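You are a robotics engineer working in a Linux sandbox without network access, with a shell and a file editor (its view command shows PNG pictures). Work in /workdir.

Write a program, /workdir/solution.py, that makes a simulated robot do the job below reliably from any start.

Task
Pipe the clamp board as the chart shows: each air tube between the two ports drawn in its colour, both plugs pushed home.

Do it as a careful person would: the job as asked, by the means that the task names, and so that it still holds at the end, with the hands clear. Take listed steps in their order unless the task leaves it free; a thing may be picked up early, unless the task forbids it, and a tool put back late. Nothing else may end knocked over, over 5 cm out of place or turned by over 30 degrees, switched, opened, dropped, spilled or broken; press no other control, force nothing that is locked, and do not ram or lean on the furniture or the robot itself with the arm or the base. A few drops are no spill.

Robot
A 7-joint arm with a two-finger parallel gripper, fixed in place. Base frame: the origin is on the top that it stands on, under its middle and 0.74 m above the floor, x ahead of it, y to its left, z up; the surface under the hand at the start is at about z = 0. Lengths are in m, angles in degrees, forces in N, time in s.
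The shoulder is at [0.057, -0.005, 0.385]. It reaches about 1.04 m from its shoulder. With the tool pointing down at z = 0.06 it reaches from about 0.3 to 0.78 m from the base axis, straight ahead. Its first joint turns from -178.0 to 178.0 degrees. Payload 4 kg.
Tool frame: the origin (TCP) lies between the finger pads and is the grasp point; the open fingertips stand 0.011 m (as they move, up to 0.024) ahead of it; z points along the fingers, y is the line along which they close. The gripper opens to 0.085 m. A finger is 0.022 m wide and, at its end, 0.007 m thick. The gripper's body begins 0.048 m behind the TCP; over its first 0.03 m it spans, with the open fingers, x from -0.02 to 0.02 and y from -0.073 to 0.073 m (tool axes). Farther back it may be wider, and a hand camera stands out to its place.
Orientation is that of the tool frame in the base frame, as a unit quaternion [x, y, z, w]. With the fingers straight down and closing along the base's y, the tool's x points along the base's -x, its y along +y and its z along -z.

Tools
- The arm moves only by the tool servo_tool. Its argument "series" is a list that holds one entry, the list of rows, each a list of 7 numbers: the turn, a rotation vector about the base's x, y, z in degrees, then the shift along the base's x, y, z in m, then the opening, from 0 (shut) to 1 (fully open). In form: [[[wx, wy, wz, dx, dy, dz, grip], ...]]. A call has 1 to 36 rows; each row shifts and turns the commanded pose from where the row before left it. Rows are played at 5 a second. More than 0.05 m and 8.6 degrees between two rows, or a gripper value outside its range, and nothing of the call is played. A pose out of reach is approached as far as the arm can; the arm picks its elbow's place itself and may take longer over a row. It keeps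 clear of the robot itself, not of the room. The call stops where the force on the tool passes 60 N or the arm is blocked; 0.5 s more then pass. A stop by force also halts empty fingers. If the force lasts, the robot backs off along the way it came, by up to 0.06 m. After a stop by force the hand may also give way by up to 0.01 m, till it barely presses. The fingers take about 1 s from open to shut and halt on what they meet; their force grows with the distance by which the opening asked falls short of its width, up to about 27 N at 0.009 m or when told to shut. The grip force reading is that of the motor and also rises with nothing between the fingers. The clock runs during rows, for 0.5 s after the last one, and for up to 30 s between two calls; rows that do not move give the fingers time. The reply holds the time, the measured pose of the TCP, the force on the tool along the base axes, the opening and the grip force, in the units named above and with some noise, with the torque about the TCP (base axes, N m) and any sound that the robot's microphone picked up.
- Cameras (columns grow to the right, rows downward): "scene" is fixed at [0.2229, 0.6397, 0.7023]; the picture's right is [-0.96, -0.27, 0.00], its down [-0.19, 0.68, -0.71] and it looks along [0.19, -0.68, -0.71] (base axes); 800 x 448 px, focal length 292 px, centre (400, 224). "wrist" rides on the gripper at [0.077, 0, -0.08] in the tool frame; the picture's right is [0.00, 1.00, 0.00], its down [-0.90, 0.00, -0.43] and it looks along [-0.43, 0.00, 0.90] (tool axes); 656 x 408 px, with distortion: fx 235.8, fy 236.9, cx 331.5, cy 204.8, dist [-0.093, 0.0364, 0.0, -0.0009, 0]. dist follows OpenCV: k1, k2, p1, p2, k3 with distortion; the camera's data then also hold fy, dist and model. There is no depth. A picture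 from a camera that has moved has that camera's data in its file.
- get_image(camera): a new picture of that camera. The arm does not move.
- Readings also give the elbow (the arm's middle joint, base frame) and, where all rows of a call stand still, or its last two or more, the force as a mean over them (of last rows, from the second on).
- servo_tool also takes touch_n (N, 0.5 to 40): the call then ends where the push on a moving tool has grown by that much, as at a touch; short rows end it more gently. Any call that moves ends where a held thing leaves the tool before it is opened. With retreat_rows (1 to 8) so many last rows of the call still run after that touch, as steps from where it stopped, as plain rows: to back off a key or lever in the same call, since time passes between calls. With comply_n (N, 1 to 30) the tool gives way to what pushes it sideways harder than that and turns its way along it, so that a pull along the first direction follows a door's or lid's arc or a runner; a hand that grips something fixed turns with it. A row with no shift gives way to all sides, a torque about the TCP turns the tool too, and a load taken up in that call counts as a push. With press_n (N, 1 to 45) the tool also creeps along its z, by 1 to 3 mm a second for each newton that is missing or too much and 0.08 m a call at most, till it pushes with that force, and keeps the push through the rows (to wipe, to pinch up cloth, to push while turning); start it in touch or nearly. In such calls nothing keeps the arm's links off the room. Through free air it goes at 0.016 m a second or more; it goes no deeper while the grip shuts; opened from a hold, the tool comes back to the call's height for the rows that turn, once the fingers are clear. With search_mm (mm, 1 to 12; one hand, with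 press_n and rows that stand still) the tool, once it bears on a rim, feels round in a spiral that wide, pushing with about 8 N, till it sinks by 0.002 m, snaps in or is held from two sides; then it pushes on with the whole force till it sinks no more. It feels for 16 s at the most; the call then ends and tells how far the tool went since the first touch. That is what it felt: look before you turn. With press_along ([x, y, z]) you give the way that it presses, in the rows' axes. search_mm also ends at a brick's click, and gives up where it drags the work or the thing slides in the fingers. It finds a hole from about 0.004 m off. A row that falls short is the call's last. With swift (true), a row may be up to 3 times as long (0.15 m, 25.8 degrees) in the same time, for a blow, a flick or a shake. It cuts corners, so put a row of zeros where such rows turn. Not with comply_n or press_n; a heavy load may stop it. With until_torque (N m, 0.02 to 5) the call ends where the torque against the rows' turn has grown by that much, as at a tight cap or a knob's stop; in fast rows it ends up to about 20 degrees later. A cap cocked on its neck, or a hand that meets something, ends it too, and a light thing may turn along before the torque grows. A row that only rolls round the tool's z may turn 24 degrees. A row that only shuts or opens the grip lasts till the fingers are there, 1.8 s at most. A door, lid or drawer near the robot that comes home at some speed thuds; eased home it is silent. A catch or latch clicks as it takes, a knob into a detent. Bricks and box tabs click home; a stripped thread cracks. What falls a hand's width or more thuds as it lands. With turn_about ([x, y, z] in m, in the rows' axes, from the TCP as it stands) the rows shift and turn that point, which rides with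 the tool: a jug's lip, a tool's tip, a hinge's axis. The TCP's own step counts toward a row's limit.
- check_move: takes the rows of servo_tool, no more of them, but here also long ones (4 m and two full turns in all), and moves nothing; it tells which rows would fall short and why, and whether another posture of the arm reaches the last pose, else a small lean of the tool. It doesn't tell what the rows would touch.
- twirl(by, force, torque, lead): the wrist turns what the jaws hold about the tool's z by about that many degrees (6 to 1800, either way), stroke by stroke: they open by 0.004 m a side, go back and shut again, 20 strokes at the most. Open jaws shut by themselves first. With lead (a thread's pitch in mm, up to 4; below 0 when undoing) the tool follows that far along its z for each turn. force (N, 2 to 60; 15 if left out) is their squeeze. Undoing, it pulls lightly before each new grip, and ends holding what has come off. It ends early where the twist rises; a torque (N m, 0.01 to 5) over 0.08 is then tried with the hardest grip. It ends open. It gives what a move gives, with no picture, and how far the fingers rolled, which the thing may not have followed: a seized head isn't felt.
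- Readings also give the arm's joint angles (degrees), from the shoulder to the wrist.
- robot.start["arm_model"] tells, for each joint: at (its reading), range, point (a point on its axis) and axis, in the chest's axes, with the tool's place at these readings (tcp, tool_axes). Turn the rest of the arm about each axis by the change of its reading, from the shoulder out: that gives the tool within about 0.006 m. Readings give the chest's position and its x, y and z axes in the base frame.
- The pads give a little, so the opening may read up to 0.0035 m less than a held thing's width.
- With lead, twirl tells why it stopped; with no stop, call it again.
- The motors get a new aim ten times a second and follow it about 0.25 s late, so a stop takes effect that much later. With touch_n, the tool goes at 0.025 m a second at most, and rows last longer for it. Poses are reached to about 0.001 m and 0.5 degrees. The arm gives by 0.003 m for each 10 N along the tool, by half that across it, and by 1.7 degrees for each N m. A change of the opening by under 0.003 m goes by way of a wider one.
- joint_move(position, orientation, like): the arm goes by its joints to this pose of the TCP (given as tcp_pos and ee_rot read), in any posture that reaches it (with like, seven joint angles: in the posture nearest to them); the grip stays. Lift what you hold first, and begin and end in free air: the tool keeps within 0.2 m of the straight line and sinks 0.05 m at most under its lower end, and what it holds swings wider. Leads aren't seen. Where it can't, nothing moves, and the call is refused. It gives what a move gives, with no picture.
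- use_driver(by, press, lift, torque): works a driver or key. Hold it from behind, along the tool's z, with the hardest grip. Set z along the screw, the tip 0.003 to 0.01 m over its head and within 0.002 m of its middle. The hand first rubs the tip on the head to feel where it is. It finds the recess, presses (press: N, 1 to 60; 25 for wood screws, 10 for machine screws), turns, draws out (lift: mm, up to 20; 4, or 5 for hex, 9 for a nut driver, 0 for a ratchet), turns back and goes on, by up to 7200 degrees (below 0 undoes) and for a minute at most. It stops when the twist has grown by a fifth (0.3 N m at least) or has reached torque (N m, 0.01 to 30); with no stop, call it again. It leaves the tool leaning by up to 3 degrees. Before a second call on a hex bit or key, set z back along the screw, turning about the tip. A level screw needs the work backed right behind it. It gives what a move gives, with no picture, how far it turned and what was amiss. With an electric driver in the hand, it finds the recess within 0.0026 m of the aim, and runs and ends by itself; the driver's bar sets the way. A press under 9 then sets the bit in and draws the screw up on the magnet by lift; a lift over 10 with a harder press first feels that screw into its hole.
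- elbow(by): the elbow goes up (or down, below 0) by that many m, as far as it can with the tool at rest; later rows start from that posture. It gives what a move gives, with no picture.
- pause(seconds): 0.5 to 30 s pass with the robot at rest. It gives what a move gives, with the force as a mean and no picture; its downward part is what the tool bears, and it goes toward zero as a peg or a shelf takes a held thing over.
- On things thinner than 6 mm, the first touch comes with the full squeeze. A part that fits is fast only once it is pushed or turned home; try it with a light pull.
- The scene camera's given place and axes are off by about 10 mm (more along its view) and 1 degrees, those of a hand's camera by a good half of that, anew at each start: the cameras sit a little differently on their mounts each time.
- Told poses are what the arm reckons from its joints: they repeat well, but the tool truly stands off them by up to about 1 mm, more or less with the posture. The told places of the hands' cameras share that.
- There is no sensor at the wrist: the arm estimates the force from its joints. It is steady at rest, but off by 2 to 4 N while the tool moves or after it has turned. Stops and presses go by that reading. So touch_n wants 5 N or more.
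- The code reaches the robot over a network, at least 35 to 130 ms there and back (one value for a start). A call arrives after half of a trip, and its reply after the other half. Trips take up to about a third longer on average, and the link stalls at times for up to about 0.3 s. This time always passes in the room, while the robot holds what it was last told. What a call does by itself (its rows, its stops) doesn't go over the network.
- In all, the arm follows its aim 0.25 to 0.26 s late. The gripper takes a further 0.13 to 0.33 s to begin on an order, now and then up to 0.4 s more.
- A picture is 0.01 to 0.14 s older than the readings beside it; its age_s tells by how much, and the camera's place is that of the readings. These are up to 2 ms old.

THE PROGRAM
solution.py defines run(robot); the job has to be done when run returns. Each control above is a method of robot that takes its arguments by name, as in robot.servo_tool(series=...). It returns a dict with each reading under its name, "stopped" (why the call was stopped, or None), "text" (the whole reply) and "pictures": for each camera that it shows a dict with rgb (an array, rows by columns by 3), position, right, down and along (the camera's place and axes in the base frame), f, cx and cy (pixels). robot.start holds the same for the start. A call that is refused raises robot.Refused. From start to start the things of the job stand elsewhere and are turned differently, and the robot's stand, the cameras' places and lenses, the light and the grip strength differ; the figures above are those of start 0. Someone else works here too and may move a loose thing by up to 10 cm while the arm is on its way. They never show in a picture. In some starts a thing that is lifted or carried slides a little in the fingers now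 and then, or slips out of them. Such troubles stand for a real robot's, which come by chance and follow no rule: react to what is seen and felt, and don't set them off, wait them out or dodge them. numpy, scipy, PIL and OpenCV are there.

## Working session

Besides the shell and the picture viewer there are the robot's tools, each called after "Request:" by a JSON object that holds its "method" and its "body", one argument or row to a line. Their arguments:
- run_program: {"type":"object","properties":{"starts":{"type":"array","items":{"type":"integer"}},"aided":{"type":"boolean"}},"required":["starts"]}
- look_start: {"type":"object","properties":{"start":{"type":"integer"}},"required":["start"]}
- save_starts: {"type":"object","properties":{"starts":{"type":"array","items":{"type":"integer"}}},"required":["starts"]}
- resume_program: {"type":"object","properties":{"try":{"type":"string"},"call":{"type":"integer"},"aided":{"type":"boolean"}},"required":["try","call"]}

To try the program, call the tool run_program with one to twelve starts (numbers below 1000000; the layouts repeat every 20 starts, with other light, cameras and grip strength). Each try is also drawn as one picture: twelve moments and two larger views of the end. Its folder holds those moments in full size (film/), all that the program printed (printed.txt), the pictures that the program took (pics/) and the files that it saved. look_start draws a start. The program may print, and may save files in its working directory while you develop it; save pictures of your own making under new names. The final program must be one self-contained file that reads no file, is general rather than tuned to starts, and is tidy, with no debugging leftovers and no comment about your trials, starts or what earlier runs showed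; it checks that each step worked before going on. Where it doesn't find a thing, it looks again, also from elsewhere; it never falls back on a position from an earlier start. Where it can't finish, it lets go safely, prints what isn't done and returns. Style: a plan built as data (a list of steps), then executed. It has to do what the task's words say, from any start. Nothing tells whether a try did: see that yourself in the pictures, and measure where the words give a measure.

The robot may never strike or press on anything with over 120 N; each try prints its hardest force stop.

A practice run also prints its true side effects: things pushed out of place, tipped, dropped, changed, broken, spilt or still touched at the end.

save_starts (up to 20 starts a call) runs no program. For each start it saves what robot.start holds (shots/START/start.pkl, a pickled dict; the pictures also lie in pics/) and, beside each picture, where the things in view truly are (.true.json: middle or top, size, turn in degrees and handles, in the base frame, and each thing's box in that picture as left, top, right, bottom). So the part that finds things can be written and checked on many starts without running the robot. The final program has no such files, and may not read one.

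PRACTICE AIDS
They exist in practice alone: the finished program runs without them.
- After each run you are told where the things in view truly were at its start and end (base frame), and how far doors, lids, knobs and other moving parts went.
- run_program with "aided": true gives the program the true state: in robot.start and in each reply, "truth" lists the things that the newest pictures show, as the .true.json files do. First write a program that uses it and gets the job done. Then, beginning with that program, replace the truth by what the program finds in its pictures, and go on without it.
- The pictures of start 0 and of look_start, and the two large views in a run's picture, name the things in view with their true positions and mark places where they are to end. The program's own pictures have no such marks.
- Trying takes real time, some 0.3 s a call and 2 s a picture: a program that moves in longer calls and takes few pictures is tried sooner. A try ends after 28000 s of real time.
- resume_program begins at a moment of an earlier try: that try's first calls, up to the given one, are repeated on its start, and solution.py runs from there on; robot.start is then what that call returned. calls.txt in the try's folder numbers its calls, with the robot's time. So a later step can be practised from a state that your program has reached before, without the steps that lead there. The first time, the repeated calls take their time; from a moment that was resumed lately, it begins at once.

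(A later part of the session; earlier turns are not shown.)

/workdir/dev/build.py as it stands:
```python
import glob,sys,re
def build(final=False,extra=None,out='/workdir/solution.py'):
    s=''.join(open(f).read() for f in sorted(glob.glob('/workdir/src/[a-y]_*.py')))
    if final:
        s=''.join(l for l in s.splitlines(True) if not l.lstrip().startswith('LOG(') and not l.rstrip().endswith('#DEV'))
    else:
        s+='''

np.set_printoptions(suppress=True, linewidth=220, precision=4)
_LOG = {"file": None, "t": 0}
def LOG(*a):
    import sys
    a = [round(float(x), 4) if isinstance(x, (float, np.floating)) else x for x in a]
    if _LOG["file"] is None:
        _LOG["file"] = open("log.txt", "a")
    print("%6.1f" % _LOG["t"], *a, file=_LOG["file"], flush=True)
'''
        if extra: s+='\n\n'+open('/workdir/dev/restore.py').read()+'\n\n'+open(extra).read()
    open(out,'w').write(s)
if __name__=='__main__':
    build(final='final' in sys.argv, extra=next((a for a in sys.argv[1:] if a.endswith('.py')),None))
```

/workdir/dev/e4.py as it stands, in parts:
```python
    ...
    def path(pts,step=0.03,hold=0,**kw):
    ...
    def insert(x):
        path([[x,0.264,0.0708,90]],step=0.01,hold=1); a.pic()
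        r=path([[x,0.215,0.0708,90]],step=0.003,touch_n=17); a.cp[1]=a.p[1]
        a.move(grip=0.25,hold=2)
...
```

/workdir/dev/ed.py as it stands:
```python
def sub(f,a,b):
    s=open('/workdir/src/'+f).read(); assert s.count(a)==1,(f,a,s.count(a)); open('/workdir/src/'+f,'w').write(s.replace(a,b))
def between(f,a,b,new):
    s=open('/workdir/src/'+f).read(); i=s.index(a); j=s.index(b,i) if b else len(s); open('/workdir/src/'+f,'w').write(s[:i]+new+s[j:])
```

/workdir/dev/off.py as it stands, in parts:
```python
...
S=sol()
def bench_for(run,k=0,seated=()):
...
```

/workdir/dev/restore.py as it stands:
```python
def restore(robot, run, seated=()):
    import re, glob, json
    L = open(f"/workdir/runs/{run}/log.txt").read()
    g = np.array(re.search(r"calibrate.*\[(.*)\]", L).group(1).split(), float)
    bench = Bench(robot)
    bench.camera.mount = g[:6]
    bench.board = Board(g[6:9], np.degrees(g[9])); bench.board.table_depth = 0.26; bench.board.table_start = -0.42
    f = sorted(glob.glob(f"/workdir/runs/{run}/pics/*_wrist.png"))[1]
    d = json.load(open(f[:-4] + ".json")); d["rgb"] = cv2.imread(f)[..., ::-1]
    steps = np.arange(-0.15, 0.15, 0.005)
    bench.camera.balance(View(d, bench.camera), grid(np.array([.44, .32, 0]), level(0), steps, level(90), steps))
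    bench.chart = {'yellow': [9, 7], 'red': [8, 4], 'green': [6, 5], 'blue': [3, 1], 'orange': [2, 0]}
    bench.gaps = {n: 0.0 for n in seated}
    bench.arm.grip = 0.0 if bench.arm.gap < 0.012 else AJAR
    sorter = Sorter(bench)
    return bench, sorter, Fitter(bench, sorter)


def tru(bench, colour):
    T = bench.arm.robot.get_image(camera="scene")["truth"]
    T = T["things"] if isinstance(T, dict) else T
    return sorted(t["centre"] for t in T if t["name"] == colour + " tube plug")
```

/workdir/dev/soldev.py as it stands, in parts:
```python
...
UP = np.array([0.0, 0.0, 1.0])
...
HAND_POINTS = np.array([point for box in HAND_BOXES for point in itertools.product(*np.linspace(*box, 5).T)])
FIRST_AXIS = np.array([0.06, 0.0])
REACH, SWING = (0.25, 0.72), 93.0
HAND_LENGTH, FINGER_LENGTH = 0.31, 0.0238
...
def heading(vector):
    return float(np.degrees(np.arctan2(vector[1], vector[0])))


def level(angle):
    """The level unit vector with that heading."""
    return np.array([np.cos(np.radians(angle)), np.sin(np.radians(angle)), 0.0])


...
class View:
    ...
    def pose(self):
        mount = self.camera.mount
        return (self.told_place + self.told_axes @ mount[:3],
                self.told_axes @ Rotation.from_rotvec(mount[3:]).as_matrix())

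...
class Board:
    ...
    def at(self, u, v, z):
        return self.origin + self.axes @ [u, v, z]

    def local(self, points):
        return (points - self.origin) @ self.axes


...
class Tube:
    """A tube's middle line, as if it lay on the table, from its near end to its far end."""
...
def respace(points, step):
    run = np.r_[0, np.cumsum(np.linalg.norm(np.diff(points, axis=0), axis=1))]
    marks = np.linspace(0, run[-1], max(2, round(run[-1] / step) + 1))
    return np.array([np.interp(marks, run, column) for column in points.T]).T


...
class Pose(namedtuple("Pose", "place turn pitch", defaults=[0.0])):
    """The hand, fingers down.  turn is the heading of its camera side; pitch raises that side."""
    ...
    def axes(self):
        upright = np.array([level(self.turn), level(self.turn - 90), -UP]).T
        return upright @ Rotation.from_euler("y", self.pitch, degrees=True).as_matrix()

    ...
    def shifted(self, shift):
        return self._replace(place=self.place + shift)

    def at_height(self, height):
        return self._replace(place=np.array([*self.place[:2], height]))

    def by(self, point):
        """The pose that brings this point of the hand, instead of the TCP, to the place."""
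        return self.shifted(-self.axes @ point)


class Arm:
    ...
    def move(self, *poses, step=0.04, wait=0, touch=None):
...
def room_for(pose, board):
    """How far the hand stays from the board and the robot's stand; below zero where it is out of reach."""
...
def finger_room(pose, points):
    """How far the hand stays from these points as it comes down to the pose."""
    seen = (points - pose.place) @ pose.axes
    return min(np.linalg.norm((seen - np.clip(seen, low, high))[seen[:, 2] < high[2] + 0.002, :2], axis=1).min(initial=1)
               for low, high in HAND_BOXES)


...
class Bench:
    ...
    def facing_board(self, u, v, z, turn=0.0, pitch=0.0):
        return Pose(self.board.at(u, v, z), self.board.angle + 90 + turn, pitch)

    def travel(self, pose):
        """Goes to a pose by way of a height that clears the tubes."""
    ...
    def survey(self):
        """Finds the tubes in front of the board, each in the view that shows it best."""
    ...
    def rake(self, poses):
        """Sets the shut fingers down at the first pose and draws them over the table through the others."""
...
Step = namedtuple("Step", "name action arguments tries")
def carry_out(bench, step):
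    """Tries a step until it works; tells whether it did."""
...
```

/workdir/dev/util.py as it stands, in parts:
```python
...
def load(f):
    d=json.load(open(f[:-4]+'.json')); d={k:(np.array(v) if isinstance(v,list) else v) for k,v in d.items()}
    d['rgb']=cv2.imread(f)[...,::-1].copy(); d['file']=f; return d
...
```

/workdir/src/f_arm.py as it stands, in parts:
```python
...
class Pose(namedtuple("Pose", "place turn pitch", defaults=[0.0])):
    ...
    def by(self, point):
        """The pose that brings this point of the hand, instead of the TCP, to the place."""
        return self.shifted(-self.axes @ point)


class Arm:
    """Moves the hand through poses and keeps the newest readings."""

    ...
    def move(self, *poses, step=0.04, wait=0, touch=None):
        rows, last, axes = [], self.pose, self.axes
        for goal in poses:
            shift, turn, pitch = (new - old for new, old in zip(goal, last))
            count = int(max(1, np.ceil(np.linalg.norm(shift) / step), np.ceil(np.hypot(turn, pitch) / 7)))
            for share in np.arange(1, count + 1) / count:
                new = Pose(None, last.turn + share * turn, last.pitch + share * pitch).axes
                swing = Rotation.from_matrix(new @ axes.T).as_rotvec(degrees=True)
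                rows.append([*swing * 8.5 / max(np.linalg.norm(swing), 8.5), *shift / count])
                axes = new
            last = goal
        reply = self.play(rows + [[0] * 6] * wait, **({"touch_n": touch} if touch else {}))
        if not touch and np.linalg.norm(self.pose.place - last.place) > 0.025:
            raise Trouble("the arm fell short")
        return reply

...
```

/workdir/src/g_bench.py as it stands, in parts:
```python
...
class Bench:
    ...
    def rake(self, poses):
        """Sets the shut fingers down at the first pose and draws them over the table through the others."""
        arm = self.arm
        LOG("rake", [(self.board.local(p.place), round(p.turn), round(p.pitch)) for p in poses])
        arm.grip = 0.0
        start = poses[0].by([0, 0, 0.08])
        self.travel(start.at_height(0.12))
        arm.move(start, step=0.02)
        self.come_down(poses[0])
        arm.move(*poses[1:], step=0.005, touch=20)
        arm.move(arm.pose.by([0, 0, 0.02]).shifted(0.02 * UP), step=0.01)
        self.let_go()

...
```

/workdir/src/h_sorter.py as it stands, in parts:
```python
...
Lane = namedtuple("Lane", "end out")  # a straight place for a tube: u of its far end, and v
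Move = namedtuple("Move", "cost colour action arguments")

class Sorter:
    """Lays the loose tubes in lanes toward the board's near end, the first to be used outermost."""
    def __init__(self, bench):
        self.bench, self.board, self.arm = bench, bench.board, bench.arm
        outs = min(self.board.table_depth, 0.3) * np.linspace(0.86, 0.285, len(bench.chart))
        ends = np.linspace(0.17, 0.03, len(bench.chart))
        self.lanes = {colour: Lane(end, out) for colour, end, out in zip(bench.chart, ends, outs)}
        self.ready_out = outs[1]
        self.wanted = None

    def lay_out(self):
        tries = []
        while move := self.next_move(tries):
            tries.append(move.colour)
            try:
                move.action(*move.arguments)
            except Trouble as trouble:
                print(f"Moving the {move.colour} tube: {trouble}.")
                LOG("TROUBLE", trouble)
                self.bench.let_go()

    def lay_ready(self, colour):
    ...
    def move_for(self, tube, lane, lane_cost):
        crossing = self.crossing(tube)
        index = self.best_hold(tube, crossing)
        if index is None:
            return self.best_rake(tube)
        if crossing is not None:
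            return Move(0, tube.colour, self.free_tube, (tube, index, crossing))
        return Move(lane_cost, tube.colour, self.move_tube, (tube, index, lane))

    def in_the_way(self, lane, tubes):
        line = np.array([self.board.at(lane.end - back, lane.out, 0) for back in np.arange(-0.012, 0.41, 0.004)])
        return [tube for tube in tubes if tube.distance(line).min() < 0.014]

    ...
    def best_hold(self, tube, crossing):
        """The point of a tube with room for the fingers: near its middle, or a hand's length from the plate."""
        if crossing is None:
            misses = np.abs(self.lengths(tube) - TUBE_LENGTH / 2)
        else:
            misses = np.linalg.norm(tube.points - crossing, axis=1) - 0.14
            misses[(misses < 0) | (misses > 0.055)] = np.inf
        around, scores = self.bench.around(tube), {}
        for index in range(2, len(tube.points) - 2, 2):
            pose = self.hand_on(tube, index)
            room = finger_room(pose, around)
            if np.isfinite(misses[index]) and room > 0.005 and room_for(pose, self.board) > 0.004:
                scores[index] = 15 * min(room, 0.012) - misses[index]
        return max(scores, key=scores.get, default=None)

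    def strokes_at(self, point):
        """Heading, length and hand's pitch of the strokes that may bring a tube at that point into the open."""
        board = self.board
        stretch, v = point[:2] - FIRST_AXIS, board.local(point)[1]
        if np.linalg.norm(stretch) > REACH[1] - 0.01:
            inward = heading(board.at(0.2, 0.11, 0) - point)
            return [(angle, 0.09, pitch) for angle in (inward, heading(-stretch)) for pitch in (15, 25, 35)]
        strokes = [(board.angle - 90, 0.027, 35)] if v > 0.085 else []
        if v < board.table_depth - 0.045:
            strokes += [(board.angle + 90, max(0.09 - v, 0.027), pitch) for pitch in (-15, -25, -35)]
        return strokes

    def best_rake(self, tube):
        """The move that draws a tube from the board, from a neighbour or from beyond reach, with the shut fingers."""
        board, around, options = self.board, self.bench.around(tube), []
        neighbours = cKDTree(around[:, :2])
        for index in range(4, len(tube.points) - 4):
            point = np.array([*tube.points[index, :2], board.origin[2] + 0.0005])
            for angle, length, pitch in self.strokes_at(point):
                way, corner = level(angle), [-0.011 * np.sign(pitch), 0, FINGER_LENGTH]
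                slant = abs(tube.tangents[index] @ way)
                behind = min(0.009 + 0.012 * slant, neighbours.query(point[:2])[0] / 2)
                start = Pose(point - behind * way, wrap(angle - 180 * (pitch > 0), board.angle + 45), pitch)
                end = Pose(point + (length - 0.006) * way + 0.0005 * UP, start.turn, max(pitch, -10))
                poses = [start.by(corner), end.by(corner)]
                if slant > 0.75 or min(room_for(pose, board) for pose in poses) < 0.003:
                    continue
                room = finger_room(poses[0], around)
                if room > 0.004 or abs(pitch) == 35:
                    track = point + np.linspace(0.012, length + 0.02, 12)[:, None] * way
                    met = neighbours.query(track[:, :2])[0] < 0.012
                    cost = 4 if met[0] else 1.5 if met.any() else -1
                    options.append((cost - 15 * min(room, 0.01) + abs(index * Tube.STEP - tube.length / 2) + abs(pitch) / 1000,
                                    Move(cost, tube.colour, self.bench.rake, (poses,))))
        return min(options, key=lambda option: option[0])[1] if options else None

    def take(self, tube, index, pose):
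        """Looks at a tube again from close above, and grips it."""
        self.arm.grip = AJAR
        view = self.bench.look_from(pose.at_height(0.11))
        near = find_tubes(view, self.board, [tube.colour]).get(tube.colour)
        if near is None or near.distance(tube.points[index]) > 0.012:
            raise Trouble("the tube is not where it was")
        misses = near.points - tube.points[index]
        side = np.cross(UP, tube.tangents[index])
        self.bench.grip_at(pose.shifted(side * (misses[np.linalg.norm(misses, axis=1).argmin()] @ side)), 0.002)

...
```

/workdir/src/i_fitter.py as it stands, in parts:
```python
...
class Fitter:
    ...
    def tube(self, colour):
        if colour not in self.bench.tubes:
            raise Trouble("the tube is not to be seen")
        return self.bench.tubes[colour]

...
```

View /workdir/v/z.png

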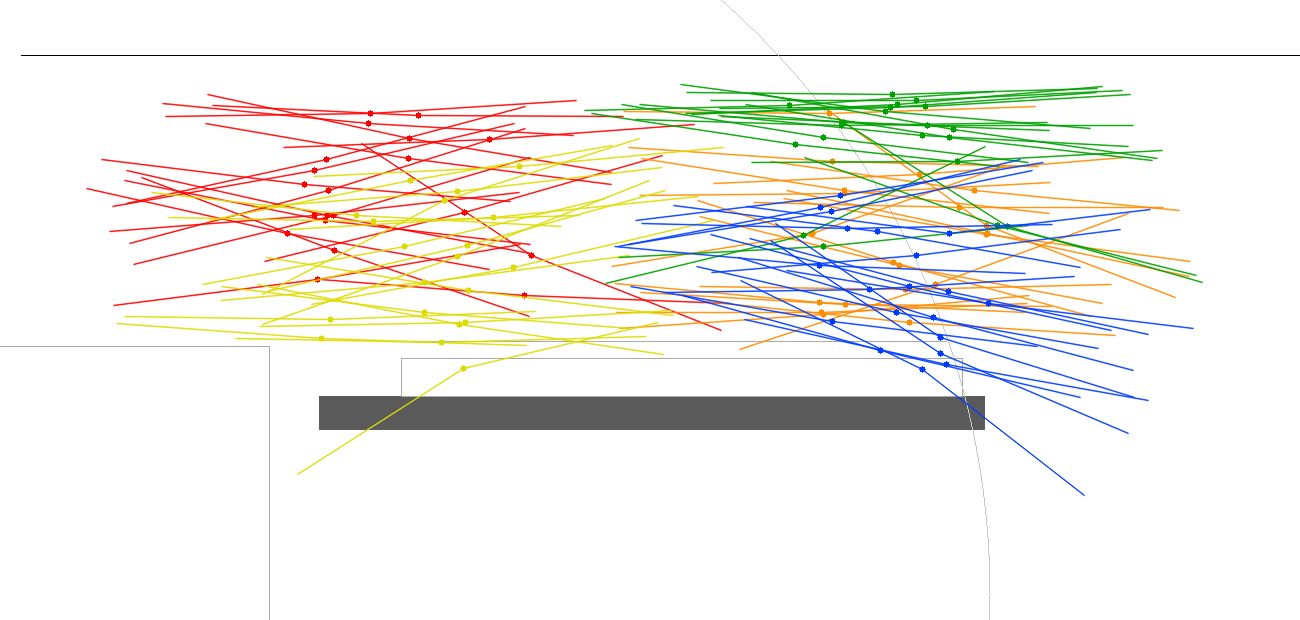

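```bash
cd /workdir && python3 - <<'E'
import sys; sys.path.insert(0,'dev')
from ed import *
sub('g_bench.py','''        start = poses[0].by([0, 0, 0.08])
''','''        start = poses[0].by([0, 0, 0.08])._replace(pitch=0.7 * poses[0].pitch)
''')
sub('h_sorter.py','"cost colour action arguments")','"cost colour spot action arguments")')
sub('h_sorter.py','''        self.wanted = None
''','''        self.wanted = None
        self.bad_spots = []  # where a move failed or a tube was raked
''')
sub('h_sorter.py','''                move.action(*move.arguments)
            except Trouble as trouble:
''','''                move.action(*move.arguments)
                if move.action == self.bench.rake:
                    self.bad_spots.append(move.spot)
            except Trouble as trouble:
                self.bad_spots.append(move.spot)
''')
sub('h_sorter.py','''        if crossing is not None:
            return Move(0, tube.colour, self.free_tube, (tube, index, crossing))
        return Move(lane_cost, tube.colour, self.move_tube, (tube, index, lane))
''','''        if crossing is not None:
            return Move(0, tube.colour, tube.points[index], self.free_tube, (tube, index, crossing))
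        return Move(lane_cost, tube.colour, tube.points[index], self.move_tube, (tube, index, lane))

    def tries_at(self, point):
        return sum(np.linalg.norm(point - spot) < 0.02 for spot in self.bad_spots)
''')
sub('h_sorter.py','''                scores[index] = 15 * min(room, 0.012) - misses[index]
''','''                scores[index] = 15 * min(room, 0.012) - misses[index] - 0.04 * self.tries_at(tube.points[index])
''')
sub('h_sorter.py','''                    options.append((cost - 15 * min(room, 0.01) + abs(index * Tube.STEP - tube.length / 2) + abs(pitch) / 1000,
                                    Move(cost, tube.colour, self.bench.rake, (poses,))))
''','''                    flaws = (abs(index * Tube.STEP - tube.length / 2) - 15 * min(room, 0.01) + abs(pitch) / 1000
                             + 0.1 * self.tries_at(point) ** 3)
                    options.append((cost + flaws, Move(cost, tube.colour, point, self.bench.rake, (poses,))))
''')
E
cat > dev/cover2.py <<'E'
import sys; sys.path.insert(0,'/workdir/dev')
from off import *
B=bench_for('016_start34'); so=S.Sorter(B); B.loops=np.empty((0,3)); rng=np.random.default_rng(int(sys.argv[1])); n=0; bad=[]; kinds={}
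while n<300:
    near=rng.random()<.4
    m=np.array([rng.uniform(.14,.37) if near else rng.uniform(.59,.8),rng.choice([rng.uniform(.195,.26),rng.uniform(.42,.46)],p=[.8,.2]),.004]); a=rng.uniform(-33,33)
    d=S.level(a); A=np.array([m-.197*d+.004*S.level(a+90),m,m+.197*d+.004*S.level(a+90)])
    if A[:,1].max()>.47 or any(.16<p[0]<.785 and p[1]<.214 or p[0]<.135 and p[1]<.23 for p in A[[0,2]]): continue
    pts=S.respace(A,.004); L=B.board.local(pts)
    n+=1; t=S.Tube('blue',pts[(L[:,1]>-.02)|(L[:,1]>-.05)&((L[:,0]>.56)|(L[:,0]<-.04))],None); B.tubes={'blue':t}
    mv=so.move_for(t,so.lanes['blue'],0); k=mv and mv.action.__name__; kinds[k]=kinds.get(k,0)+1
    if mv is None: bad.append(L[[0,50,-1],:2].ravel())
print(kinds); print(np.array(bad).round(3))
E
time python3 dev/cover2.py 0; nproc
```

```text
{'move_tube': 77, 'rake': 160, None: 63}
[[ 0.33   0.012  0.524 -0.031  0.716 -0.067]
 [ 0.154  0.011  0.352 -0.01   0.547 -0.022]
 [ 0.207  0.019  0.401 -0.024  0.593 -0.058]
 [ 0.269 -0.008  0.468  0.005  0.662  0.025]
 [ 0.311 -0.002  0.51   0.009  0.704  0.027]
 [ 0.296 -0.015  0.495 -0.003  0.689  0.018]
 [ 0.322 -0.004  0.519 -0.031  0.713 -0.049]
 [ 0.301 -0.004  0.499 -0.014  0.694 -0.015]
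 [ 0.162  0.01   0.36  -0.002  0.555 -0.006]
 [ 0.317  0.014  0.515 -0.007  0.71  -0.02 ]
 [ 0.295  0.005  0.493 -0.02   0.687 -0.036]
 [ 0.196  0.007  0.395 -0.007  0.59  -0.013]
 [ 0.247 -0.01   0.444  0.018  0.636  0.054]
 [ 0.254 -0.002  0.451 -0.031  0.645 -0.051]
 [ 0.23   0.009  0.425 -0.033  0.617 -0.066]
 [ 0.211 -0.001  0.41   0.004  0.605  0.017]
 [ 0.151  0.005  0.35   0.006  0.545  0.015]
 [ 0.265  0.005  0.46  -0.034  0.653 -0.064]
 [ 0.176  0.004  0.374 -0.018  0.568 -0.031]
 [ 0.136 -0.012  0.334  0.005  0.527  0.03 ]
 [ 0.327  0.004  0.526  0.009  0.721  0.023]
 [ 0.228  0.001  0.427 -0.007  0.622 -0.006]
 [ 0.193  0.011  0.387 -0.031  0.58  -0.064]
 [ 0.285 -0.001  0.482 -0.026  0.677 -0.042]
 [ 0.256  0.013  0.45  -0.034  0.641 -0.073]
 [ 0.327  0.008  0.526 -0.004  0.721 -0.008]
 [ 0.344 -0.002  0.541 -0.025  0.736 -0.039]
 [ 0.279 -0.004  0.477  0.004  0.672  0.019]
 [ 0.313  0.013  0.512  0.013  0.707  0.02 ]
 [ 0.191 -0.005  0.39   0.01   0.583  0.033]
 [ 0.158  0.008  0.357  0.009  0.552  0.017]
 [ 0.215 -0.016  0.412  0.011  0.605  0.045]
 [ 0.233 -0.009  0.43   0.021  0.621  0.059]
 [ 0.3   -0.004  0.498 -0.028  0.692 -0.043]
 [ 0.167  0.017  0.364 -0.009  0.558 -0.027]
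 [ 0.334  0.005  0.532 -0.014  0.727 -0.024]
 [ 0.327  0.015  0.52  -0.033  0.711 -0.073]
 [ 0.195  0.004  0.394 -0.006  0.589 -0.009]
 [ 0.329  0.011  0.528  0.017  0.722  0.031]
 [ 0.161  0.016  0.354 -0.029  0.546 -0.066]
 [ 0.244  0.012  0.439 -0.03   0.631 -0.064]
 [ 0.227  0.013  0.425  0.001  0.62  -0.003]
 [ 0.221 -0.004  0.42  -0.006  0.615 -0.   ]
 [ 0.158  0.002  0.355 -0.03   0.548 -0.053]
 [ 0.167  0.018  0.36  -0.032  0.55  -0.074]
 [ 0.162  0.008  0.358 -0.027  0.551 -0.055]
 [ 0.227  0.     0.426  0.007  0.621  0.022]
 [ 0.246 -0.007  0.445  0.002  0.639  0.019]
 [ 0.27  -0.016  0.466  0.017  0.657  0.058]
 [ 0.157 -0.015  0.356  0.003  0.549  0.028]
 [ 0.314  0.011  0.513  0.006  0.708  0.01 ]
 [ 0.254  0.015  0.452 -0.003  0.647 -0.012]
 [ 0.313 -0.015  0.512 -0.03   0.707 -0.036]
 [ 0.309  0.007  0.505 -0.033  0.697 -0.064]
 [ 0.209 -0.     0.408 -0.001  0.603  0.006]
 [ 0.329  0.008  0.527 -0.     0.722 -0.001]
 [ 0.289 -0.001  0.488  0.016  0.681  0.04 ]
 [ 0.339  0.018  0.534 -0.02   0.727 -0.049]
 [ 0.268 -0.008  0.467 -0.014  0.662 -0.012]
 [ 0.31   0.002  0.509  0.012  0.703  0.029]
 [ 0.201 -0.012  0.4   -0.017  0.595 -0.015]
 [ 0.172 -0.014  0.371  0.001  0.565  0.022]
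 [ 0.336  0.012  0.535  0.009  0.73   0.014]]
2
real	0m24.860s
user	0m23.986s
sys	0m0.204s
```

```bash
cd /workdir && cp -r src src_old2 && python3 - <<'E'
import sys; sys.path.insert(0,'dev')
from ed import *
between('h_sorter.py','    def strokes_at','    def take','''    def strokes_at(self, point):
        """The strokes that may bring a tube at that point into the open, or within reach."""
        board, strokes = self.board, []
        stretch, v, out = point[:2] - FIRST_AXIS, board.local(point)[1], board.angle + 90
        if np.linalg.norm(stretch) < REACH[1] - 0.01:
            if v > 0.085:
                strokes += [Stroke(out - 180, 0.027, out, 35, 0)]
            if v < board.table_depth - 0.045:
                strokes += [Stroke(out, max(0.09 - v, 0.027), out, pitch, 0) for pitch in (-15, -25, -35)]
        elif v > 0.14:
            strokes += [Stroke(heading(board.at(u, 0.11, 0) - point), 0.09, heading(stretch), pitch, 0)
                        for u in (0.2, 0.3) for pitch in (15, 25)]
        if v < 0.04:
            strokes += [Stroke(out, 0.1 - v, board.angle - turn, pitch, 0.2 + turn * pitch / 1e4)
                        for turn in (0, 25, 45, 65) for pitch in (25, 35, 45, 55)]
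        return strokes

    def best_rake(self, tube):
        """The move that draws a tube from the board, from a neighbour or from beyond reach, with the shut fingers."""
        board, around, options = self.board, self.bench.around(tube), []
        neighbours = cKDTree(around[:, :2])
        for index in range(3, len(tube.points) - 3):
            point = np.array([*tube.points[index, :2], board.origin[2] + 0.0005])
            for stroke in self.strokes_at(point):
                way, corner = level(stroke.heading), [-0.011 * np.sign(stroke.pitch), 0, FINGER_LENGTH]
                slants = np.abs(np.array([way, level(stroke.turn)]) @ tube.tangents[index])
                behind = min(0.009 + 0.012 * slants.max(), neighbours.query(point[:2])[0] / 2)
                poses = [Pose(point - behind * way, stroke.turn, stroke.pitch).by(corner),
                         Pose(point + (stroke.length - 0.006) * way + 0.0005 * UP, stroke.turn, max(stroke.pitch, -10)).by(corner)]
                if slants[0] > 0.75 or any(room_for(pose, board) < 0.003 for pose in (*poses, poses[0].shifted(0.01 * way))):
                    continue
                room = finger_room(poses[0], around)
                if room > 0.004 or abs(stroke.pitch) >= 35:
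                    track = point + np.linspace(0.012, stroke.length + 0.02, 12)[:, None] * way
                    met = neighbours.query(track[:, :2])[0] < 0.012
                    cost = 4 if met[0] else 1.5 if met.any() else -1
                    flaws = (stroke.flaw + abs(index * Tube.STEP - tube.length / 2) - 15 * min(room, 0.01)
                             + abs(stroke.pitch) / 1000 + 0.1 * self.tries_at(point) ** 3)
                    options.append((cost + flaws, Move(cost, tube.colour, point, self.bench.rake, (poses,))))
        return min(options, key=lambda option: option[0])[1] if options else None

''')
sub('h_sorter.py','Move = namedtuple','Stroke = namedtuple("Stroke", "heading length turn pitch flaw")  # turn and pitch are the hand\'s\nMove = namedtuple')
E
time python3 dev/cover2.py 0
```

```text
{'move_tube': 77, 'rake': 167, None: 56}
[[ 0.33   0.012  0.524 -0.031  0.716 -0.067]
 [ 0.154  0.011  0.352 -0.01   0.547 -0.022]
 [ 0.207  0.019  0.401 -0.024  0.593 -0.058]
 [ 0.296 -0.015  0.495 -0.003  0.689  0.018]
 [ 0.322 -0.004  0.519 -0.031  0.713 -0.049]
 [ 0.301 -0.004  0.499 -0.014  0.694 -0.015]
 [ 0.162  0.01   0.36  -0.002  0.555 -0.006]
 [ 0.317  0.014  0.515 -0.007  0.71  -0.02 ]
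 [ 0.295  0.005  0.493 -0.02   0.687 -0.036]
 [ 0.196  0.007  0.395 -0.007  0.59  -0.013]
 [ 0.247 -0.01   0.444  0.018  0.636  0.054]
 [ 0.254 -0.002  0.451 -0.031  0.645 -0.051]
 [ 0.23   0.009  0.425 -0.033  0.617 -0.066]
 [ 0.211 -0.001  0.41   0.004  0.605  0.017]
 [ 0.151  0.005  0.35   0.006  0.545  0.015]
 [ 0.265  0.005  0.46  -0.034  0.653 -0.064]
 [ 0.176  0.004  0.374 -0.018  0.568 -0.031]
 [ 0.136 -0.012  0.334  0.005  0.527  0.03 ]
 [ 0.228  0.001  0.427 -0.007  0.622 -0.006]
 [ 0.193  0.011  0.387 -0.031  0.58  -0.064]
 [ 0.285 -0.001  0.482 -0.026  0.677 -0.042]
 [ 0.256  0.013  0.45  -0.034  0.641 -0.073]
 [ 0.327  0.008  0.526 -0.004  0.721 -0.008]
 [ 0.344 -0.002  0.541 -0.025  0.736 -0.039]
 [ 0.279 -0.004  0.477  0.004  0.672  0.019]
 [ 0.313  0.013  0.512  0.013  0.707  0.02 ]
 [ 0.191 -0.005  0.39   0.01   0.583  0.033]
 [ 0.158  0.008  0.357  0.009  0.552  0.017]
 [ 0.215 -0.016  0.412  0.011  0.605  0.045]
 [ 0.233 -0.009  0.43   0.021  0.621  0.059]
 [ 0.3   -0.004  0.498 -0.028  0.692 -0.043]
 [ 0.334  0.005  0.532 -0.014  0.727 -0.024]
 [ 0.327  0.015  0.52  -0.033  0.711 -0.073]
 [ 0.195  0.004  0.394 -0.006  0.589 -0.009]
 [ 0.161  0.016  0.354 -0.029  0.546 -0.066]
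 [ 0.244  0.012  0.439 -0.03   0.631 -0.064]
 [ 0.227  0.013  0.425  0.001  0.62  -0.003]
 [ 0.221 -0.004  0.42  -0.006  0.615 -0.   ]
 [ 0.158  0.002  0.355 -0.03   0.548 -0.053]
 [ 0.167  0.018  0.36  -0.032  0.55  -0.074]
 [ 0.162  0.008  0.358 -0.027  0.551 -0.055]
 [ 0.227  0.     0.426  0.007  0.621  0.022]
 [ 0.246 -0.007  0.445  0.002  0.639  0.019]
 [ 0.27  -0.016  0.466  0.017  0.657  0.058]
 [ 0.157 -0.015  0.356  0.003  0.549  0.028]
 [ 0.314  0.011  0.513  0.006  0.708  0.01 ]
 [ 0.254  0.015  0.452 -0.003  0.647 -0.012]
 [ 0.313 -0.015  0.512 -0.03   0.707 -0.036]
 [ 0.309  0.007  0.505 -0.033  0.697 -0.064]
 [ 0.209 -0.     0.408 -0.001  0.603  0.006]
 [ 0.329  0.008  0.527 -0.     0.722 -0.001]
 [ 0.339  0.018  0.534 -0.02   0.727 -0.049]
 [ 0.268 -0.008  0.467 -0.014  0.662 -0.012]
 [ 0.201 -0.012  0.4   -0.017  0.595 -0.015]
 [ 0.172 -0.014  0.371  0.001  0.565  0.022]
 [ 0.336  0.012  0.535  0.009  0.73   0.014]]
real	1m27.025s
user	1m26.698s
sys	0m0.146s
```

```bash
cd /workdir && cat > dev/map.py <<'E'
import sys; sys.path.insert(0,'/workdir/dev')
from off import *
B=bench_for('016_start34'); b=B.board
def ok(p):
    w=p.place-S.HAND_LENGTH*p.axes[:,2]
    return np.linalg.norm(w-[.06,0,.385])<.725 and S.room_for(p,b)>.003
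US=(.15,.25,.3,.35,.45,.5,.53,.56,.59,.62,.66,.7)
print('      ',*['%8.2f'%u for u in US])
for v in (.02,.01,0,-.01,-.02,-.03,-.05):
    row=[]
    for u in US:
        f='-'
        for pitch in range(15,70,5):
            ts=[t for t in range(-90,21,10) if ok(S.Pose(b.at(u,v-.009-.006*abs(np.cos(np.radians(t))),0.0005),t,pitch).by([-.011,0,S.FINGER_LENGTH]))]
            if ts: f='%d/%d'%(pitch,ts[len(ts)//2]); break
        row.append('%8s'%f)
    print('%6.2f'%v,*row)
E
python3 dev/map.py; python3 -c "
import pickle; d=pickle.load(open('shots/0/start.pkl','rb')); print(d['arm_model'])"
```

```text
           0.15     0.25     0.30     0.35     0.45     0.50     0.53     0.56     0.59     0.62     0.66     0.70
  0.02   30/-90   30/-90   30/-90   30/-90        -        -        -        -     25/0     30/0    35/10    45/10
  0.01   40/-90   40/-90   40/-90   40/-90        -        -        -        -        -    25/20    35/10    45/10
  0.00   55/-90   55/-90   55/-90        -        -        -        -        -        -    25/20    35/10    45/10
 -0.01   65/-90   65/-90        -        -        -        -        -        -        -    25/10    35/10    45/10
 -0.02        -        -        -        -        -        -        -        -        -    25/10    35/10    40/10
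 -0.03        -        -        -        -        -        -        -        -        -    25/10    35/10    40/10
 -0.05        -        -        -        -        -        -        -        -        -     25/0    30/10    40/10
{'at': [-30.69, 21.08, -63.61, 94.78, 19.37, 76.3, 143.91], 'range': [[-175.0, 175.0], [-126.0, 126.0], [-175.0, 175.0], [2.0, 145.0], [-175.0, 175.0], [-117.0, 117.0], [-175.0, 175.0]], 'point': [[0.06, 0.0, -0.1283], [0.0573, -0.0046, 0.0], [0.1191, -0.0487, 0.1963], [0.181, -0.0822, 0.3947], [0.3415, 0.0422, 0.3474], [0.4246, 0.1029, 0.3222], [0.4245, 0.1031, 0.1548]], 'axis': [[0.0, 0.0, 1.0], [0.5104, 0.86, 0.0], [-0.3092, 0.1835, -0.9331], [-0.492, 0.8088, 0.3221], [-0.7853, -0.572, 0.237], [-0.5888, 0.8083, 0.0], [0.0001, 0.0001, 1.0]], 'slides': [False, False, False, False, False, False, False], 'tcp': [0.4245, 0.103, 0.0127], 'tool_axes': [[-1.0, 0.0002, 0.0001], [0.0002, 1.0, -0.0001], [-0.0001, -0.0001, -1.0]]}
```

```bash
cd /workdir && python3 - <<'E'
import sys; sys.path.insert(0,'dev')
from ed import *
between('h_sorter.py','    def strokes_at','    def best_rake','''    def strokes_at(self, point):
        """The strokes that may bring a tube at that point into the open, or within reach."""
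        board, strokes = self.board, []
        stretch, v, out = point[:2] - FIRST_AXIS, board.local(point)[1], board.angle + 90
        if np.linalg.norm(stretch) < REACH[1] - 0.01:
            if v > 0.085:
                strokes += [Stroke(out - 180, 0.027, out, (35, 35))]
            if v < board.table_depth - 0.045:
                strokes += [Stroke(out, max(0.09 - v, 0.027), out, (pitch, -10)) for pitch in (-15, -25, -35)]
            if v < 0.02:
                strokes += [Stroke(out, 0.07 - v, out - 180, (pitch, 20), 3) for pitch in (45, 55, 62)]
        elif v > 0.14:
            strokes += [Stroke(heading(board.at(u, 0.11, 0) - point), 0.09, heading(stretch), (pitch, pitch))
                        for u in (0.2, 0.3) for pitch in (15, 25)]
        elif v < 0.06:
            strokes += [Stroke(out, 0.13 - v, heading(stretch), (pitch, pitch + 12), 2) for pitch in (27, 35)]
        return strokes

''')
between('h_sorter.py','                way, corner = level(stroke.heading)','    def take','''                way, pitch = level(stroke.heading), stroke.pitches[0]
                slants = np.abs(np.array([way, level(stroke.turn)]) @ tube.tangents[index])
                behind = min(0.009 + 0.012 * slants.max(), neighbours.query(point[:2])[0] / 2)
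                ends = point - behind * way, point + (stroke.length - 0.006) * way + 0.0005 * UP
                poses = [Pose(end, stroke.turn, lean).by([-0.011 * np.sign(pitch), 0, FINGER_LENGTH])
                         for end, lean in zip(ends, stroke.pitches)]
                if slants[0] > 0.75 or any(room_for(pose, board) < 0.003 for pose in poses):
                    continue
                room = finger_room(poses[0], around)
                if room > 0.004 or abs(pitch) >= 35:
                    track = point + np.linspace(0.012, stroke.length + 0.02, 12)[:, None] * way
                    met = neighbours.query(track[:, :2])[0] < 0.012
                    cost = stroke.cost + (4 if met[0] else 1.5 if met.any() else -1)
                    flaws = (abs(index * Tube.STEP - tube.length / 2) - 15 * min(room, 0.01) + abs(pitch) / 1000
                             + 0.1 * self.tries_at(point) ** 3)
                    options.append((cost + flaws, Move(cost, tube.colour, point, self.bench.rake, (poses,))))
        return min(options, key=lambda option: option[0])[1] if options else None

''')
sub('h_sorter.py','"heading length turn pitch flaw")  # turn and pitch are the hand\'s','"heading length turn pitches cost", defaults=[0])  # the hand\'s pitch at start and end')
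E
time python3 dev/cover2.py 0
cat > dev/x7.py <<'E'
def run(robot):
    run, colour, pushes = {12: ("020_start32", "orange", [(0.45, -0.003), (0.33, -0.003), (0.22, 0.0)]), 13: ("026_start53", "orange", [(0.40, -0.008), (0.28, -0.008)])}[12 if abs(robot.start["time"] - T32) < .3 else 13]
    bench, sorter, fitter = restore(robot, run); arm = bench.arm; board = bench.board
    for u, v in pushes:
        turn = -90 if u < .3 else -60 if u < .36 else -35
        if u < .3:
            poses = [Pose(board.at(u, w, 0.0005), turn, p).by([-0.011, 0, FINGER_LENGTH]) for w, p in ((0.07, 25), (v + 0.009, 40))]
        else:
            poses = [Pose(board.at(u, w, 0.0005), 90, p).by([0.011, 0, FINGER_LENGTH]) for w, p in ((0.075, -10), (v + 0.018, -22 if u > .42 else -30))]
        print([room_for(p, board) for p in poses])
        if min(room_for(p, board) for p in poses) > 0.002:
            bench.rake(poses)
        print(tru(bench, colour))
    for _ in range(4):
        bench.survey()
        t = bench.tubes[colour]
        m = sorter.move_for(t, sorter.lanes[colour], 0)
        print(board.local(t.points[::20])[:, :2].ravel(), m and (m.cost, m.action.__name__))
        if not m or m.action != bench.rake: break
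        sorter.bad_spots.append(m.spot)
        carry_out(bench, Step("x", m.action, m.arguments, 1))
E
sed -n 18,24p runs/020_start32/calls.txt; sed -n 18,24p runs/026_start53/calls.txt; grep chart runs/020_start32/log.txt runs/026_start53/log.txt
```

```text
{'move_tube': 77, 'rake': 222, None: 1}
[[ 0.201 -0.012  0.4   -0.017  0.595 -0.015]]
18 25.3 s servo_tool
19 25.4 s get_image
20 29.9 s servo_tool
21 30.0 s get_image
22 31.6 s servo_tool
23 33.7 s servo_tool
24 33.7 s get_image
18 31.2 s servo_tool
19 31.3 s get_image
20 35.9 s servo_tool
21 36.1 s get_image
22 38.5 s servo_tool
23 41.2 s servo_tool
24 41.4 s get_image
runs/020_start32/log.txt:  31.6 chart {'yellow': [9, 7], 'red': [8, 4], 'green': [6, 5], 'blue': [3, 1], 'orange': [2, 0]}
runs/026_start53/log.txt:  38.5 chart {'yellow': [9, 7], 'red': [8, 4], 'green': [6, 5], 'blue': [3, 1], 'orange': [2, 0]}
real	0m29.048s
user	0m29.035s
sys	0m0.139s
```

```bash
cd /workdir && cat > dev/x7.py <<'E'
def run(robot):
    run, pushes = ("020_start32", [(0.36, 0.06, 0.003, 90, -10, -35), (0.21, 0.06, 0.0, -90, 25, 45)]) if robot.start["time"] < 35 else ("026_start53", [(0.29, 0.06, 0.003, 90, -10, -35), (0.63, 0.03, -0.005, 17, 35, 28)])
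    colour = "orange"
    bench, sorter, fitter = restore(robot, run); arm = bench.arm; board = bench.board
    for u, v0, v1, turn, p0, p1 in pushes:
        poses = [Pose(board.at(u, w, 0.0005), turn, p).by([-0.011 * np.sign(p), 0, FINGER_LENGTH]) for w, p in ((v0, p0), (v1, p1))]
        print([room_for(p, board) for p in poses])
        if min(room_for(p, board) for p in poses) > 0.002:
            bench.travel(bench.facing_board(0.36, 0.1, 0.24))
            carry_out(bench, Step("push", bench.rake, (poses,), 1))
    for _ in range(4):
        bench.survey()
        t = bench.tubes[colour]
        m = sorter.move_for(t, sorter.lanes[colour], 0)
        print(board.local(t.points[::20])[:, :2].ravel(), m and (m.cost, m.action.__name__))
        if not m or m.action != bench.rake: break
        sorter.bad_spots.append(m.spot)
        carry_out(bench, Step("x", m.action, m.arguments, 1))
E
python3 dev/build.py dev/x7.py
cat > dev/sweepchk.py <<'E'
import sys; sys.path.insert(0,'/workdir/dev')
from off import *
B=bench_for('016_start34'); b=B.board
CH=[((-.0,-.08-.013*k-.013,.116+.02*k),(.45,-.08-.013*k,.136+.02*k)) for k in range(11)]
def room(p):
    h=b.local(p.place+S.HAND_POINTS@p.axes.T)
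    return min(np.linalg.norm(h-np.clip(h,l,hi),axis=1).min() for l,hi in S.BOARD_BOXES+CH), h[:,2].min()
def path(P):
    return [np.min([room(S.Pose(*(a+(c-a)*s for a,c in zip(p,q)))) for s in np.linspace(0,1,30)],axis=0).round(3).tolist() for p,q in zip(P,P[1:])]
for u,v0,v1,t,p0,p1 in ((.62,-.045,.124,13,27,39),(.62,-.015,.124,15,27,39),(.62,.045,.124,20,35,47),(.2,-.017,.064,-90,62,20),(.0,-.017,.064,-90,62,20),(.38,.002,.084,90,-35,-10)):
    ps=[S.Pose(b.at(u,w,.0005),t,p).by([-.011*np.sign(p),0,S.FINGER_LENGTH]) for w,p in ((v0,p0),(v1,p1))]
    st=ps[0].by([0,0,.08])._replace(pitch=.7*p0)
    for su in (.36,-.01):
        print(u,v0,path([B.facing_board(su,.1,.24),st.at_height(.12),st,ps[0].by([0,0,.012]),*ps,ps[1].at_height(.12),B.facing_board(su,.1,.24)]))
E
python3 dev/sweepchk.py
```

```text
0.62 -0.045 [[0.025, 0.095], [0.032, 0.074], [0.0, 0.013], [0.0, 0.002], [0.0, 0.002], [0.062, 0.002], [0.101, 0.095]]
0.62 -0.045 [[0.0, 0.095], [0.032, 0.074], [0.0, 0.013], [0.0, 0.002], [0.0, 0.002], [0.062, 0.002], [0.1, 0.095]]
0.62 -0.015 [[0.038, 0.095], [0.032, 0.074], [0.002, 0.013], [0.003, 0.002], [0.0, 0.002], [0.06, 0.002], [0.099, 0.095]]
0.62 -0.015 [[0.014, 0.095], [0.032, 0.074], [0.002, 0.013], [0.003, 0.002], [0.0, 0.002], [0.06, 0.002], [0.099, 0.095]]
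0.62 0.045 [[0.045, 0.094], [0.018, 0.067], [0.003, 0.012], [0.003, 0.002], [0.005, 0.002], [0.036, 0.002], [0.087, 0.096]]
0.62 0.045 [[0.037, 0.094], [0.018, 0.067], [0.003, 0.012], [0.003, 0.002], [0.005, 0.002], [0.036, 0.002], [0.085, 0.096]]
0.2 -0.017 [[0.07, 0.095], [0.046, 0.035], [0.004, 0.007], [0.003, 0.001], [0.003, 0.0], [0.036, 0.002], [0.062, 0.094]]
0.2 -0.017 [[0.07, 0.095], [0.046, 0.035], [0.004, 0.007], [0.003, 0.001], [0.003, 0.0], [0.036, 0.002], [0.062, 0.094]]
0.0 -0.017 [[0.07, 0.095], [0.046, 0.035], [0.004, 0.007], [0.003, 0.001], [0.003, 0.0], [0.036, 0.002], [0.062, 0.094]]
0.0 -0.017 [[0.07, 0.095], [0.046, 0.035], [0.004, 0.007], [0.003, 0.001], [0.003, 0.0], [0.036, 0.002], [0.062, 0.094]]
0.38 0.002 [[0.056, 0.094], [0.038, 0.067], [0.003, 0.012], [0.001, 0.002], [0.001, 0.002], [0.061, 0.002], [0.075, 0.095]]
0.38 0.002 [[0.056, 0.094], [0.038, 0.067], [0.003, 0.012], [0.001, 0.002], [0.001, 0.002], [0.061, 0.002], [0.075, 0.095]]
```

```bash
cd /workdir && python3 - <<'E'
import sys; sys.path.insert(0,'dev')
from ed import *
sub('f_arm.py','''        return self.shifted(-self.axes @ point)
''','''        return self.shifted(-self.axes @ point)

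    def steps_to(self, goal, count):
        return [Pose(*(old + (new - old) * (n + 1) / count for old, new in zip(self, goal))) for n in range(count)]
''')
sub('f_arm.py','''            for share in np.arange(1, count + 1) / count:
                new = Pose(None, last.turn + share * turn, last.pitch + share * pitch).axes
                swing = Rotation.from_matrix(new @ axes.T).as_rotvec(degrees=True)
                rows.append([*swing * 8.5 / max(np.linalg.norm(swing), 8.5), *shift / count])
                axes = new
''','''            for pose in last.steps_to(goal, count):
                swing = Rotation.from_matrix(pose.axes @ axes.T).as_rotvec(degrees=True)
                rows.append([*swing * 8.5 / max(np.linalg.norm(swing), 8.5), *shift / count])
                axes = pose.axes
''')
sub('h_sorter.py','''any(room_for(pose, board) < 0.003 for pose in poses):
''','''room_for(poses[0], board) < 0.003:
                    continue
                if any(room_for(pose, board) < 0.003 for pose in poses[0].steps_to(poses[1], 8)):
''')
sub('g_bench.py','self.travel(start.at_height(0.12))','self.travel(start.at_height(0.18))')
sub('h_sorter.py','(pitch, pitch + 12), 2) for pitch in (27, 35)]','(pitch, pitch + 8), 2) for pitch in (25, 30, 35)]')
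sub('h_sorter.py','Stroke(out, 0.13 - v,','Stroke(out, 0.11 - v,')
E
time python3 dev/cover2.py 0; python3 dev/build.py dev/x7.py
```

```text
{'move_tube': 77, 'rake': 222, None: 1}
[[ 0.201 -0.012  0.4   -0.017  0.595 -0.015]]
real	0m57.521s
user	0m57.595s
sys	0m0.111s
```

Request:
{"method": "resume_program", "body": {
  "try": "020_start32",
  "call": 22
}}

```text
start 32: the program ran to its end; ended at 91 s after 30 calls; force stops 0; side effects: none; picture: runs/027_start32/film.png
truly, at the start (base frame, m): green air tube middle [0.598, 0.444, 0.004]; green tube plug middle [0.784, 0.457, 0.005], turned -82.0 degrees; green tube plug middle [0.411, 0.44, 0.005], turned 88.0 degrees; red air tube middle [0.169, 0.286, 0.004]; red tube plug middle [0.353, 0.318, 0.005], turned -77.0 degrees; red tube plug middle [-0.017, 0.262, 0.005], turned 92.0 degrees; orange air tube middle [0.629, 0.254, 0.004]; orange tube plug middle [0.816, 0.271, 0.005], turned -79.0 degrees; orange tube plug middle [0.443, 0.241, 0.005], turned 91.0 degrees; yellow air tube middle [0.329, 0.342, 0.004]; yellow tube plug middle [0.515, 0.361, 0.005], turned -80.0 degrees; yellow tube plug middle [0.143, 0.331, 0.005], turned 90.0 degrees; blue air tube middle [0.743, 0.328, 0.004]; blue tube plug middle [0.926, 0.35, 0.005], turned 100.0 degrees; blue tube plug middle [0.559, 0.352, 0.005], turned -67.0 degrees
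truly, at the end (base frame, m): green air tube middle [0.598, 0.444, 0.004]; green tube plug middle [0.784, 0.457, 0.005], turned -82.0 degrees; green tube plug middle [0.411, 0.44, 0.005], turned 88.0 degrees; red air tube middle [0.169, 0.286, 0.004]; red tube plug middle [0.353, 0.318, 0.005], turned -77.0 degrees; red tube plug middle [-0.017, 0.262, 0.005], turned 92.0 degrees; orange air tube middle [0.628, 0.302, 0.004]; orange tube plug middle [0.451, 0.254, 0.005], turned -66.0 degrees; yellow air tube middle [0.329, 0.342, 0.004]; yellow tube plug middle [0.515, 0.361, 0.005], turned -80.0 degrees; yellow tube plug middle [0.143, 0.331, 0.005], turned 90.0 degrees; blue air tube middle [0.743, 0.328, 0.004]; blue tube plug middle [0.926, 0.35, 0.005], turned 101.0 degrees; blue tube plug middle [0.559, 0.352, 0.005], turned 69.0 degrees
[np.float64(0.036720653948568854), np.float64(0.0015729816949380153)]
[np.float64(0.04672783876982305), np.float64(0.007523479104888544)]
[ 0.1701 -0.0163  0.2475  0.0027  0.3267  0.0145  0.4061  0.0246  0.4852  0.0369  0.565   0.043 ] (1.5, 'rake')
[0.1805 0.0171 0.253  0.0508 0.3272 0.0799 0.4064 0.0878 0.4853 0.0749 0.5638 0.0597] (0, 'move_tube')
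```

Request:
{"method": "resume_program", "body": {
  "try": "026_start53",
  "call": 22
}}

```text
start 53: the program ran to its end; ended at 119 s after 45 calls; force stops 0; side effects: none; picture: runs/028_start53/film.png
truly, at the start (base frame, m): green air tube middle [0.647, 0.429, 0.004]; green tube plug middle [0.834, 0.421, 0.005], turned -89.0 degrees; green tube plug middle [0.461, 0.445, 0.005], turned 81.0 degrees; red air tube middle [0.183, 0.344, 0.004]; red tube plug middle [0.362, 0.397, 0.005], turned -71.0 degrees; red tube plug middle [0.001, 0.3, 0.005], turned 98.0 degrees; orange air tube middle [0.707, 0.247, 0.004]; orange tube plug middle [0.521, 0.266, 0.005], turned 80.0 degrees; yellow air tube middle [0.305, 0.317, 0.004]; yellow tube plug middle [0.485, 0.367, 0.005], turned -70.0 degrees; yellow tube plug middle [0.123, 0.275, 0.005], turned 99.0 degrees; blue air tube middle [0.65, 0.332, 0.004]; blue tube plug middle [0.837, 0.336, 0.005], turned -86.0 degrees; blue tube plug middle [0.463, 0.337, 0.005], turned 87.0 degrees
truly, at the end (base frame, m): green air tube middle [0.647, 0.429, 0.004]; green tube plug middle [0.834, 0.421, 0.005], turned -89.0 degrees; green tube plug middle [0.461, 0.445, 0.005], turned 81.0 degrees; red air tube middle [0.183, 0.344, 0.004]; red tube plug middle [0.362, 0.397, 0.005], turned -71.0 degrees; red tube plug middle [0.001, 0.3, 0.005], turned 98.0 degrees; orange air tube middle [0.708, 0.328, 0.004]; orange tube plug middle [0.895, 0.338, 0.005], turned -87.0 degrees; orange tube plug middle [0.522, 0.314, 0.005], turned 101.0 degrees; yellow air tube middle [0.305, 0.317, 0.004]; yellow tube plug middle [0.485, 0.367, 0.005], turned -70.0 degrees; yellow tube plug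 middle [0.123, 0.275, 0.005], turned 99.0 degrees; blue air tube middle [0.65, 0.338, 0.004]; blue tube plug middle [0.837, 0.344, 0.005], turned -89.0 degrees; blue tube plug middle [0.463, 0.337, 0.005], turned 92.0 degrees
[np.float64(0.036681067571539175), np.float64(0.001533382534297672)]
[np.float64(0.0011512706669901673), np.float64(0.007571873168617425)]
[0.2514 0.0392 0.3306 0.0305 0.4094 0.0189 0.4886 0.0114 0.5682 0.0105 0.6475 0.0044] (1, 'rake')
[0.2543 0.0212 0.3324 0.0383 0.4113 0.0504 0.4891 0.0684 0.5644 0.0953 0.641  0.1176] (1.5, 'rake')
[0.2601 0.0302 0.3324 0.0639 0.4096 0.0847 0.4887 0.0957 0.5681 0.1042 0.6475 0.111 ] (1.5, 'rake')
[0.2515 0.0806 0.3299 0.0953 0.4098 0.0979 0.4896 0.099  0.5694 0.1046 0.649  0.1097] (0, 'move_tube')
```

```bash
cd /workdir && python3 - <<'E'
import sys; sys.path.insert(0,'dev')
from ed import *
sub('h_sorter.py','(pitch, pitch + 8), 2)','(pitch, pitch + 8), 3)')
E
cat > dev/x7.py <<'E'
def run(robot):
    colour = "orange"
    bench, sorter, fitter = restore(robot, "020_start32"); arm = bench.arm; board = bench.board
    real = sorter.strokes_at
    for pitch, v1 in ((62, -0.004), (55, 0.004)):
        poses = [Pose(board.at(0.24, w, 0.0005), -90, p).by([-0.011, 0, FINGER_LENGTH]) for w, p in ((0.09, 20), (v1, 48))]
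        bench.travel(bench.facing_board(0.36, 0.1, 0.24))
        carry_out(bench, Step("push", bench.rake, (poses,), 1))
        sorter.strokes_at = lambda point: [s for s in real(point) if s.pitches[0] == pitch]
        for k in range(2):
            bench.survey()
            t = bench.tubes[colour]
            m = sorter.move_for(t, sorter.lanes[colour], 0)
            print(board.local(t.points[::20])[:, :2].ravel(), m and (m.cost, m.action.__name__))
            if k == 0 and m:
                carry_out(bench, Step("x", m.action, m.arguments, 1))
E
python3 dev/build.py dev/x7.py
```

```text
(no output)
```

Request:
{"method": "resume_program", "body": {
  "try": "020_start32",
  "call": 22
}}

```text
start 32: the program ran to its end; ended at 168 s after 57 calls; force stops 0; side effects: none; picture: runs/029_start32/film.png
truly, at the start (base frame, m): green air tube middle [0.598, 0.444, 0.004]; green tube plug middle [0.784, 0.457, 0.005], turned -82.0 degrees; green tube plug middle [0.411, 0.44, 0.005], turned 88.0 degrees; red air tube middle [0.169, 0.286, 0.004]; red tube plug middle [0.353, 0.318, 0.005], turned -77.0 degrees; red tube plug middle [-0.017, 0.262, 0.005], turned 92.0 degrees; orange air tube middle [0.629, 0.254, 0.004]; orange tube plug middle [0.816, 0.271, 0.005], turned -79.0 degrees; orange tube plug middle [0.443, 0.241, 0.005], turned 91.0 degrees; yellow air tube middle [0.329, 0.342, 0.004]; yellow tube plug middle [0.515, 0.361, 0.005], turned -80.0 degrees; yellow tube plug middle [0.143, 0.331, 0.005], turned 90.0 degrees; blue air tube middle [0.743, 0.328, 0.004]; blue tube plug middle [0.926, 0.35, 0.005], turned 100.0 degrees; blue tube plug middle [0.559, 0.352, 0.005], turned -67.0 degrees
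truly, at the end (base frame, m): green air tube middle [0.598, 0.444, 0.004]; green tube plug middle [0.784, 0.457, 0.005], turned -82.0 degrees; green tube plug middle [0.411, 0.44, 0.005], turned 88.0 degrees; red air tube middle [0.169, 0.286, 0.004]; red tube plug middle [0.353, 0.318, 0.005], turned -77.0 degrees; red tube plug middle [-0.017, 0.262, 0.005], turned 92.0 degrees; orange air tube middle [0.626, 0.252, 0.004]; orange tube plug middle [0.441, 0.218, 0.005], turned 102.0 degrees; yellow air tube middle [0.329, 0.342, 0.004]; yellow tube plug middle [0.515, 0.361, 0.005], turned -80.0 degrees; yellow tube plug middle [0.143, 0.331, 0.005], turned 90.0 degrees; blue air tube middle [0.743, 0.328, 0.004]; blue tube plug middle [0.926, 0.35, 0.005], turned 100.0 degrees; blue tube plug middle [0.559, 0.352, 0.005], turned -67.0 degrees
[ 0.1734 -0.0177  0.2524 -0.0064  0.3312  0.0066  0.4096  0.0216  0.488   0.0369] (2, 'rake')
[0.17   0.0391 0.2483 0.0546 0.3281 0.0585 0.4078 0.0556 0.4876 0.0525 0.5667 0.0419] None
[ 0.1701 -0.016   0.2475  0.0014  0.326   0.0148  0.4043  0.0294  0.4825  0.0442  0.562   0.0484] (2, 'rake')
x: the arm fell short.
[ 0.1701 -0.0158  0.2478  0.0013  0.3266  0.0149  0.4052  0.0293  0.4837  0.0442  0.5635  0.0484] (2, 'rake')
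```

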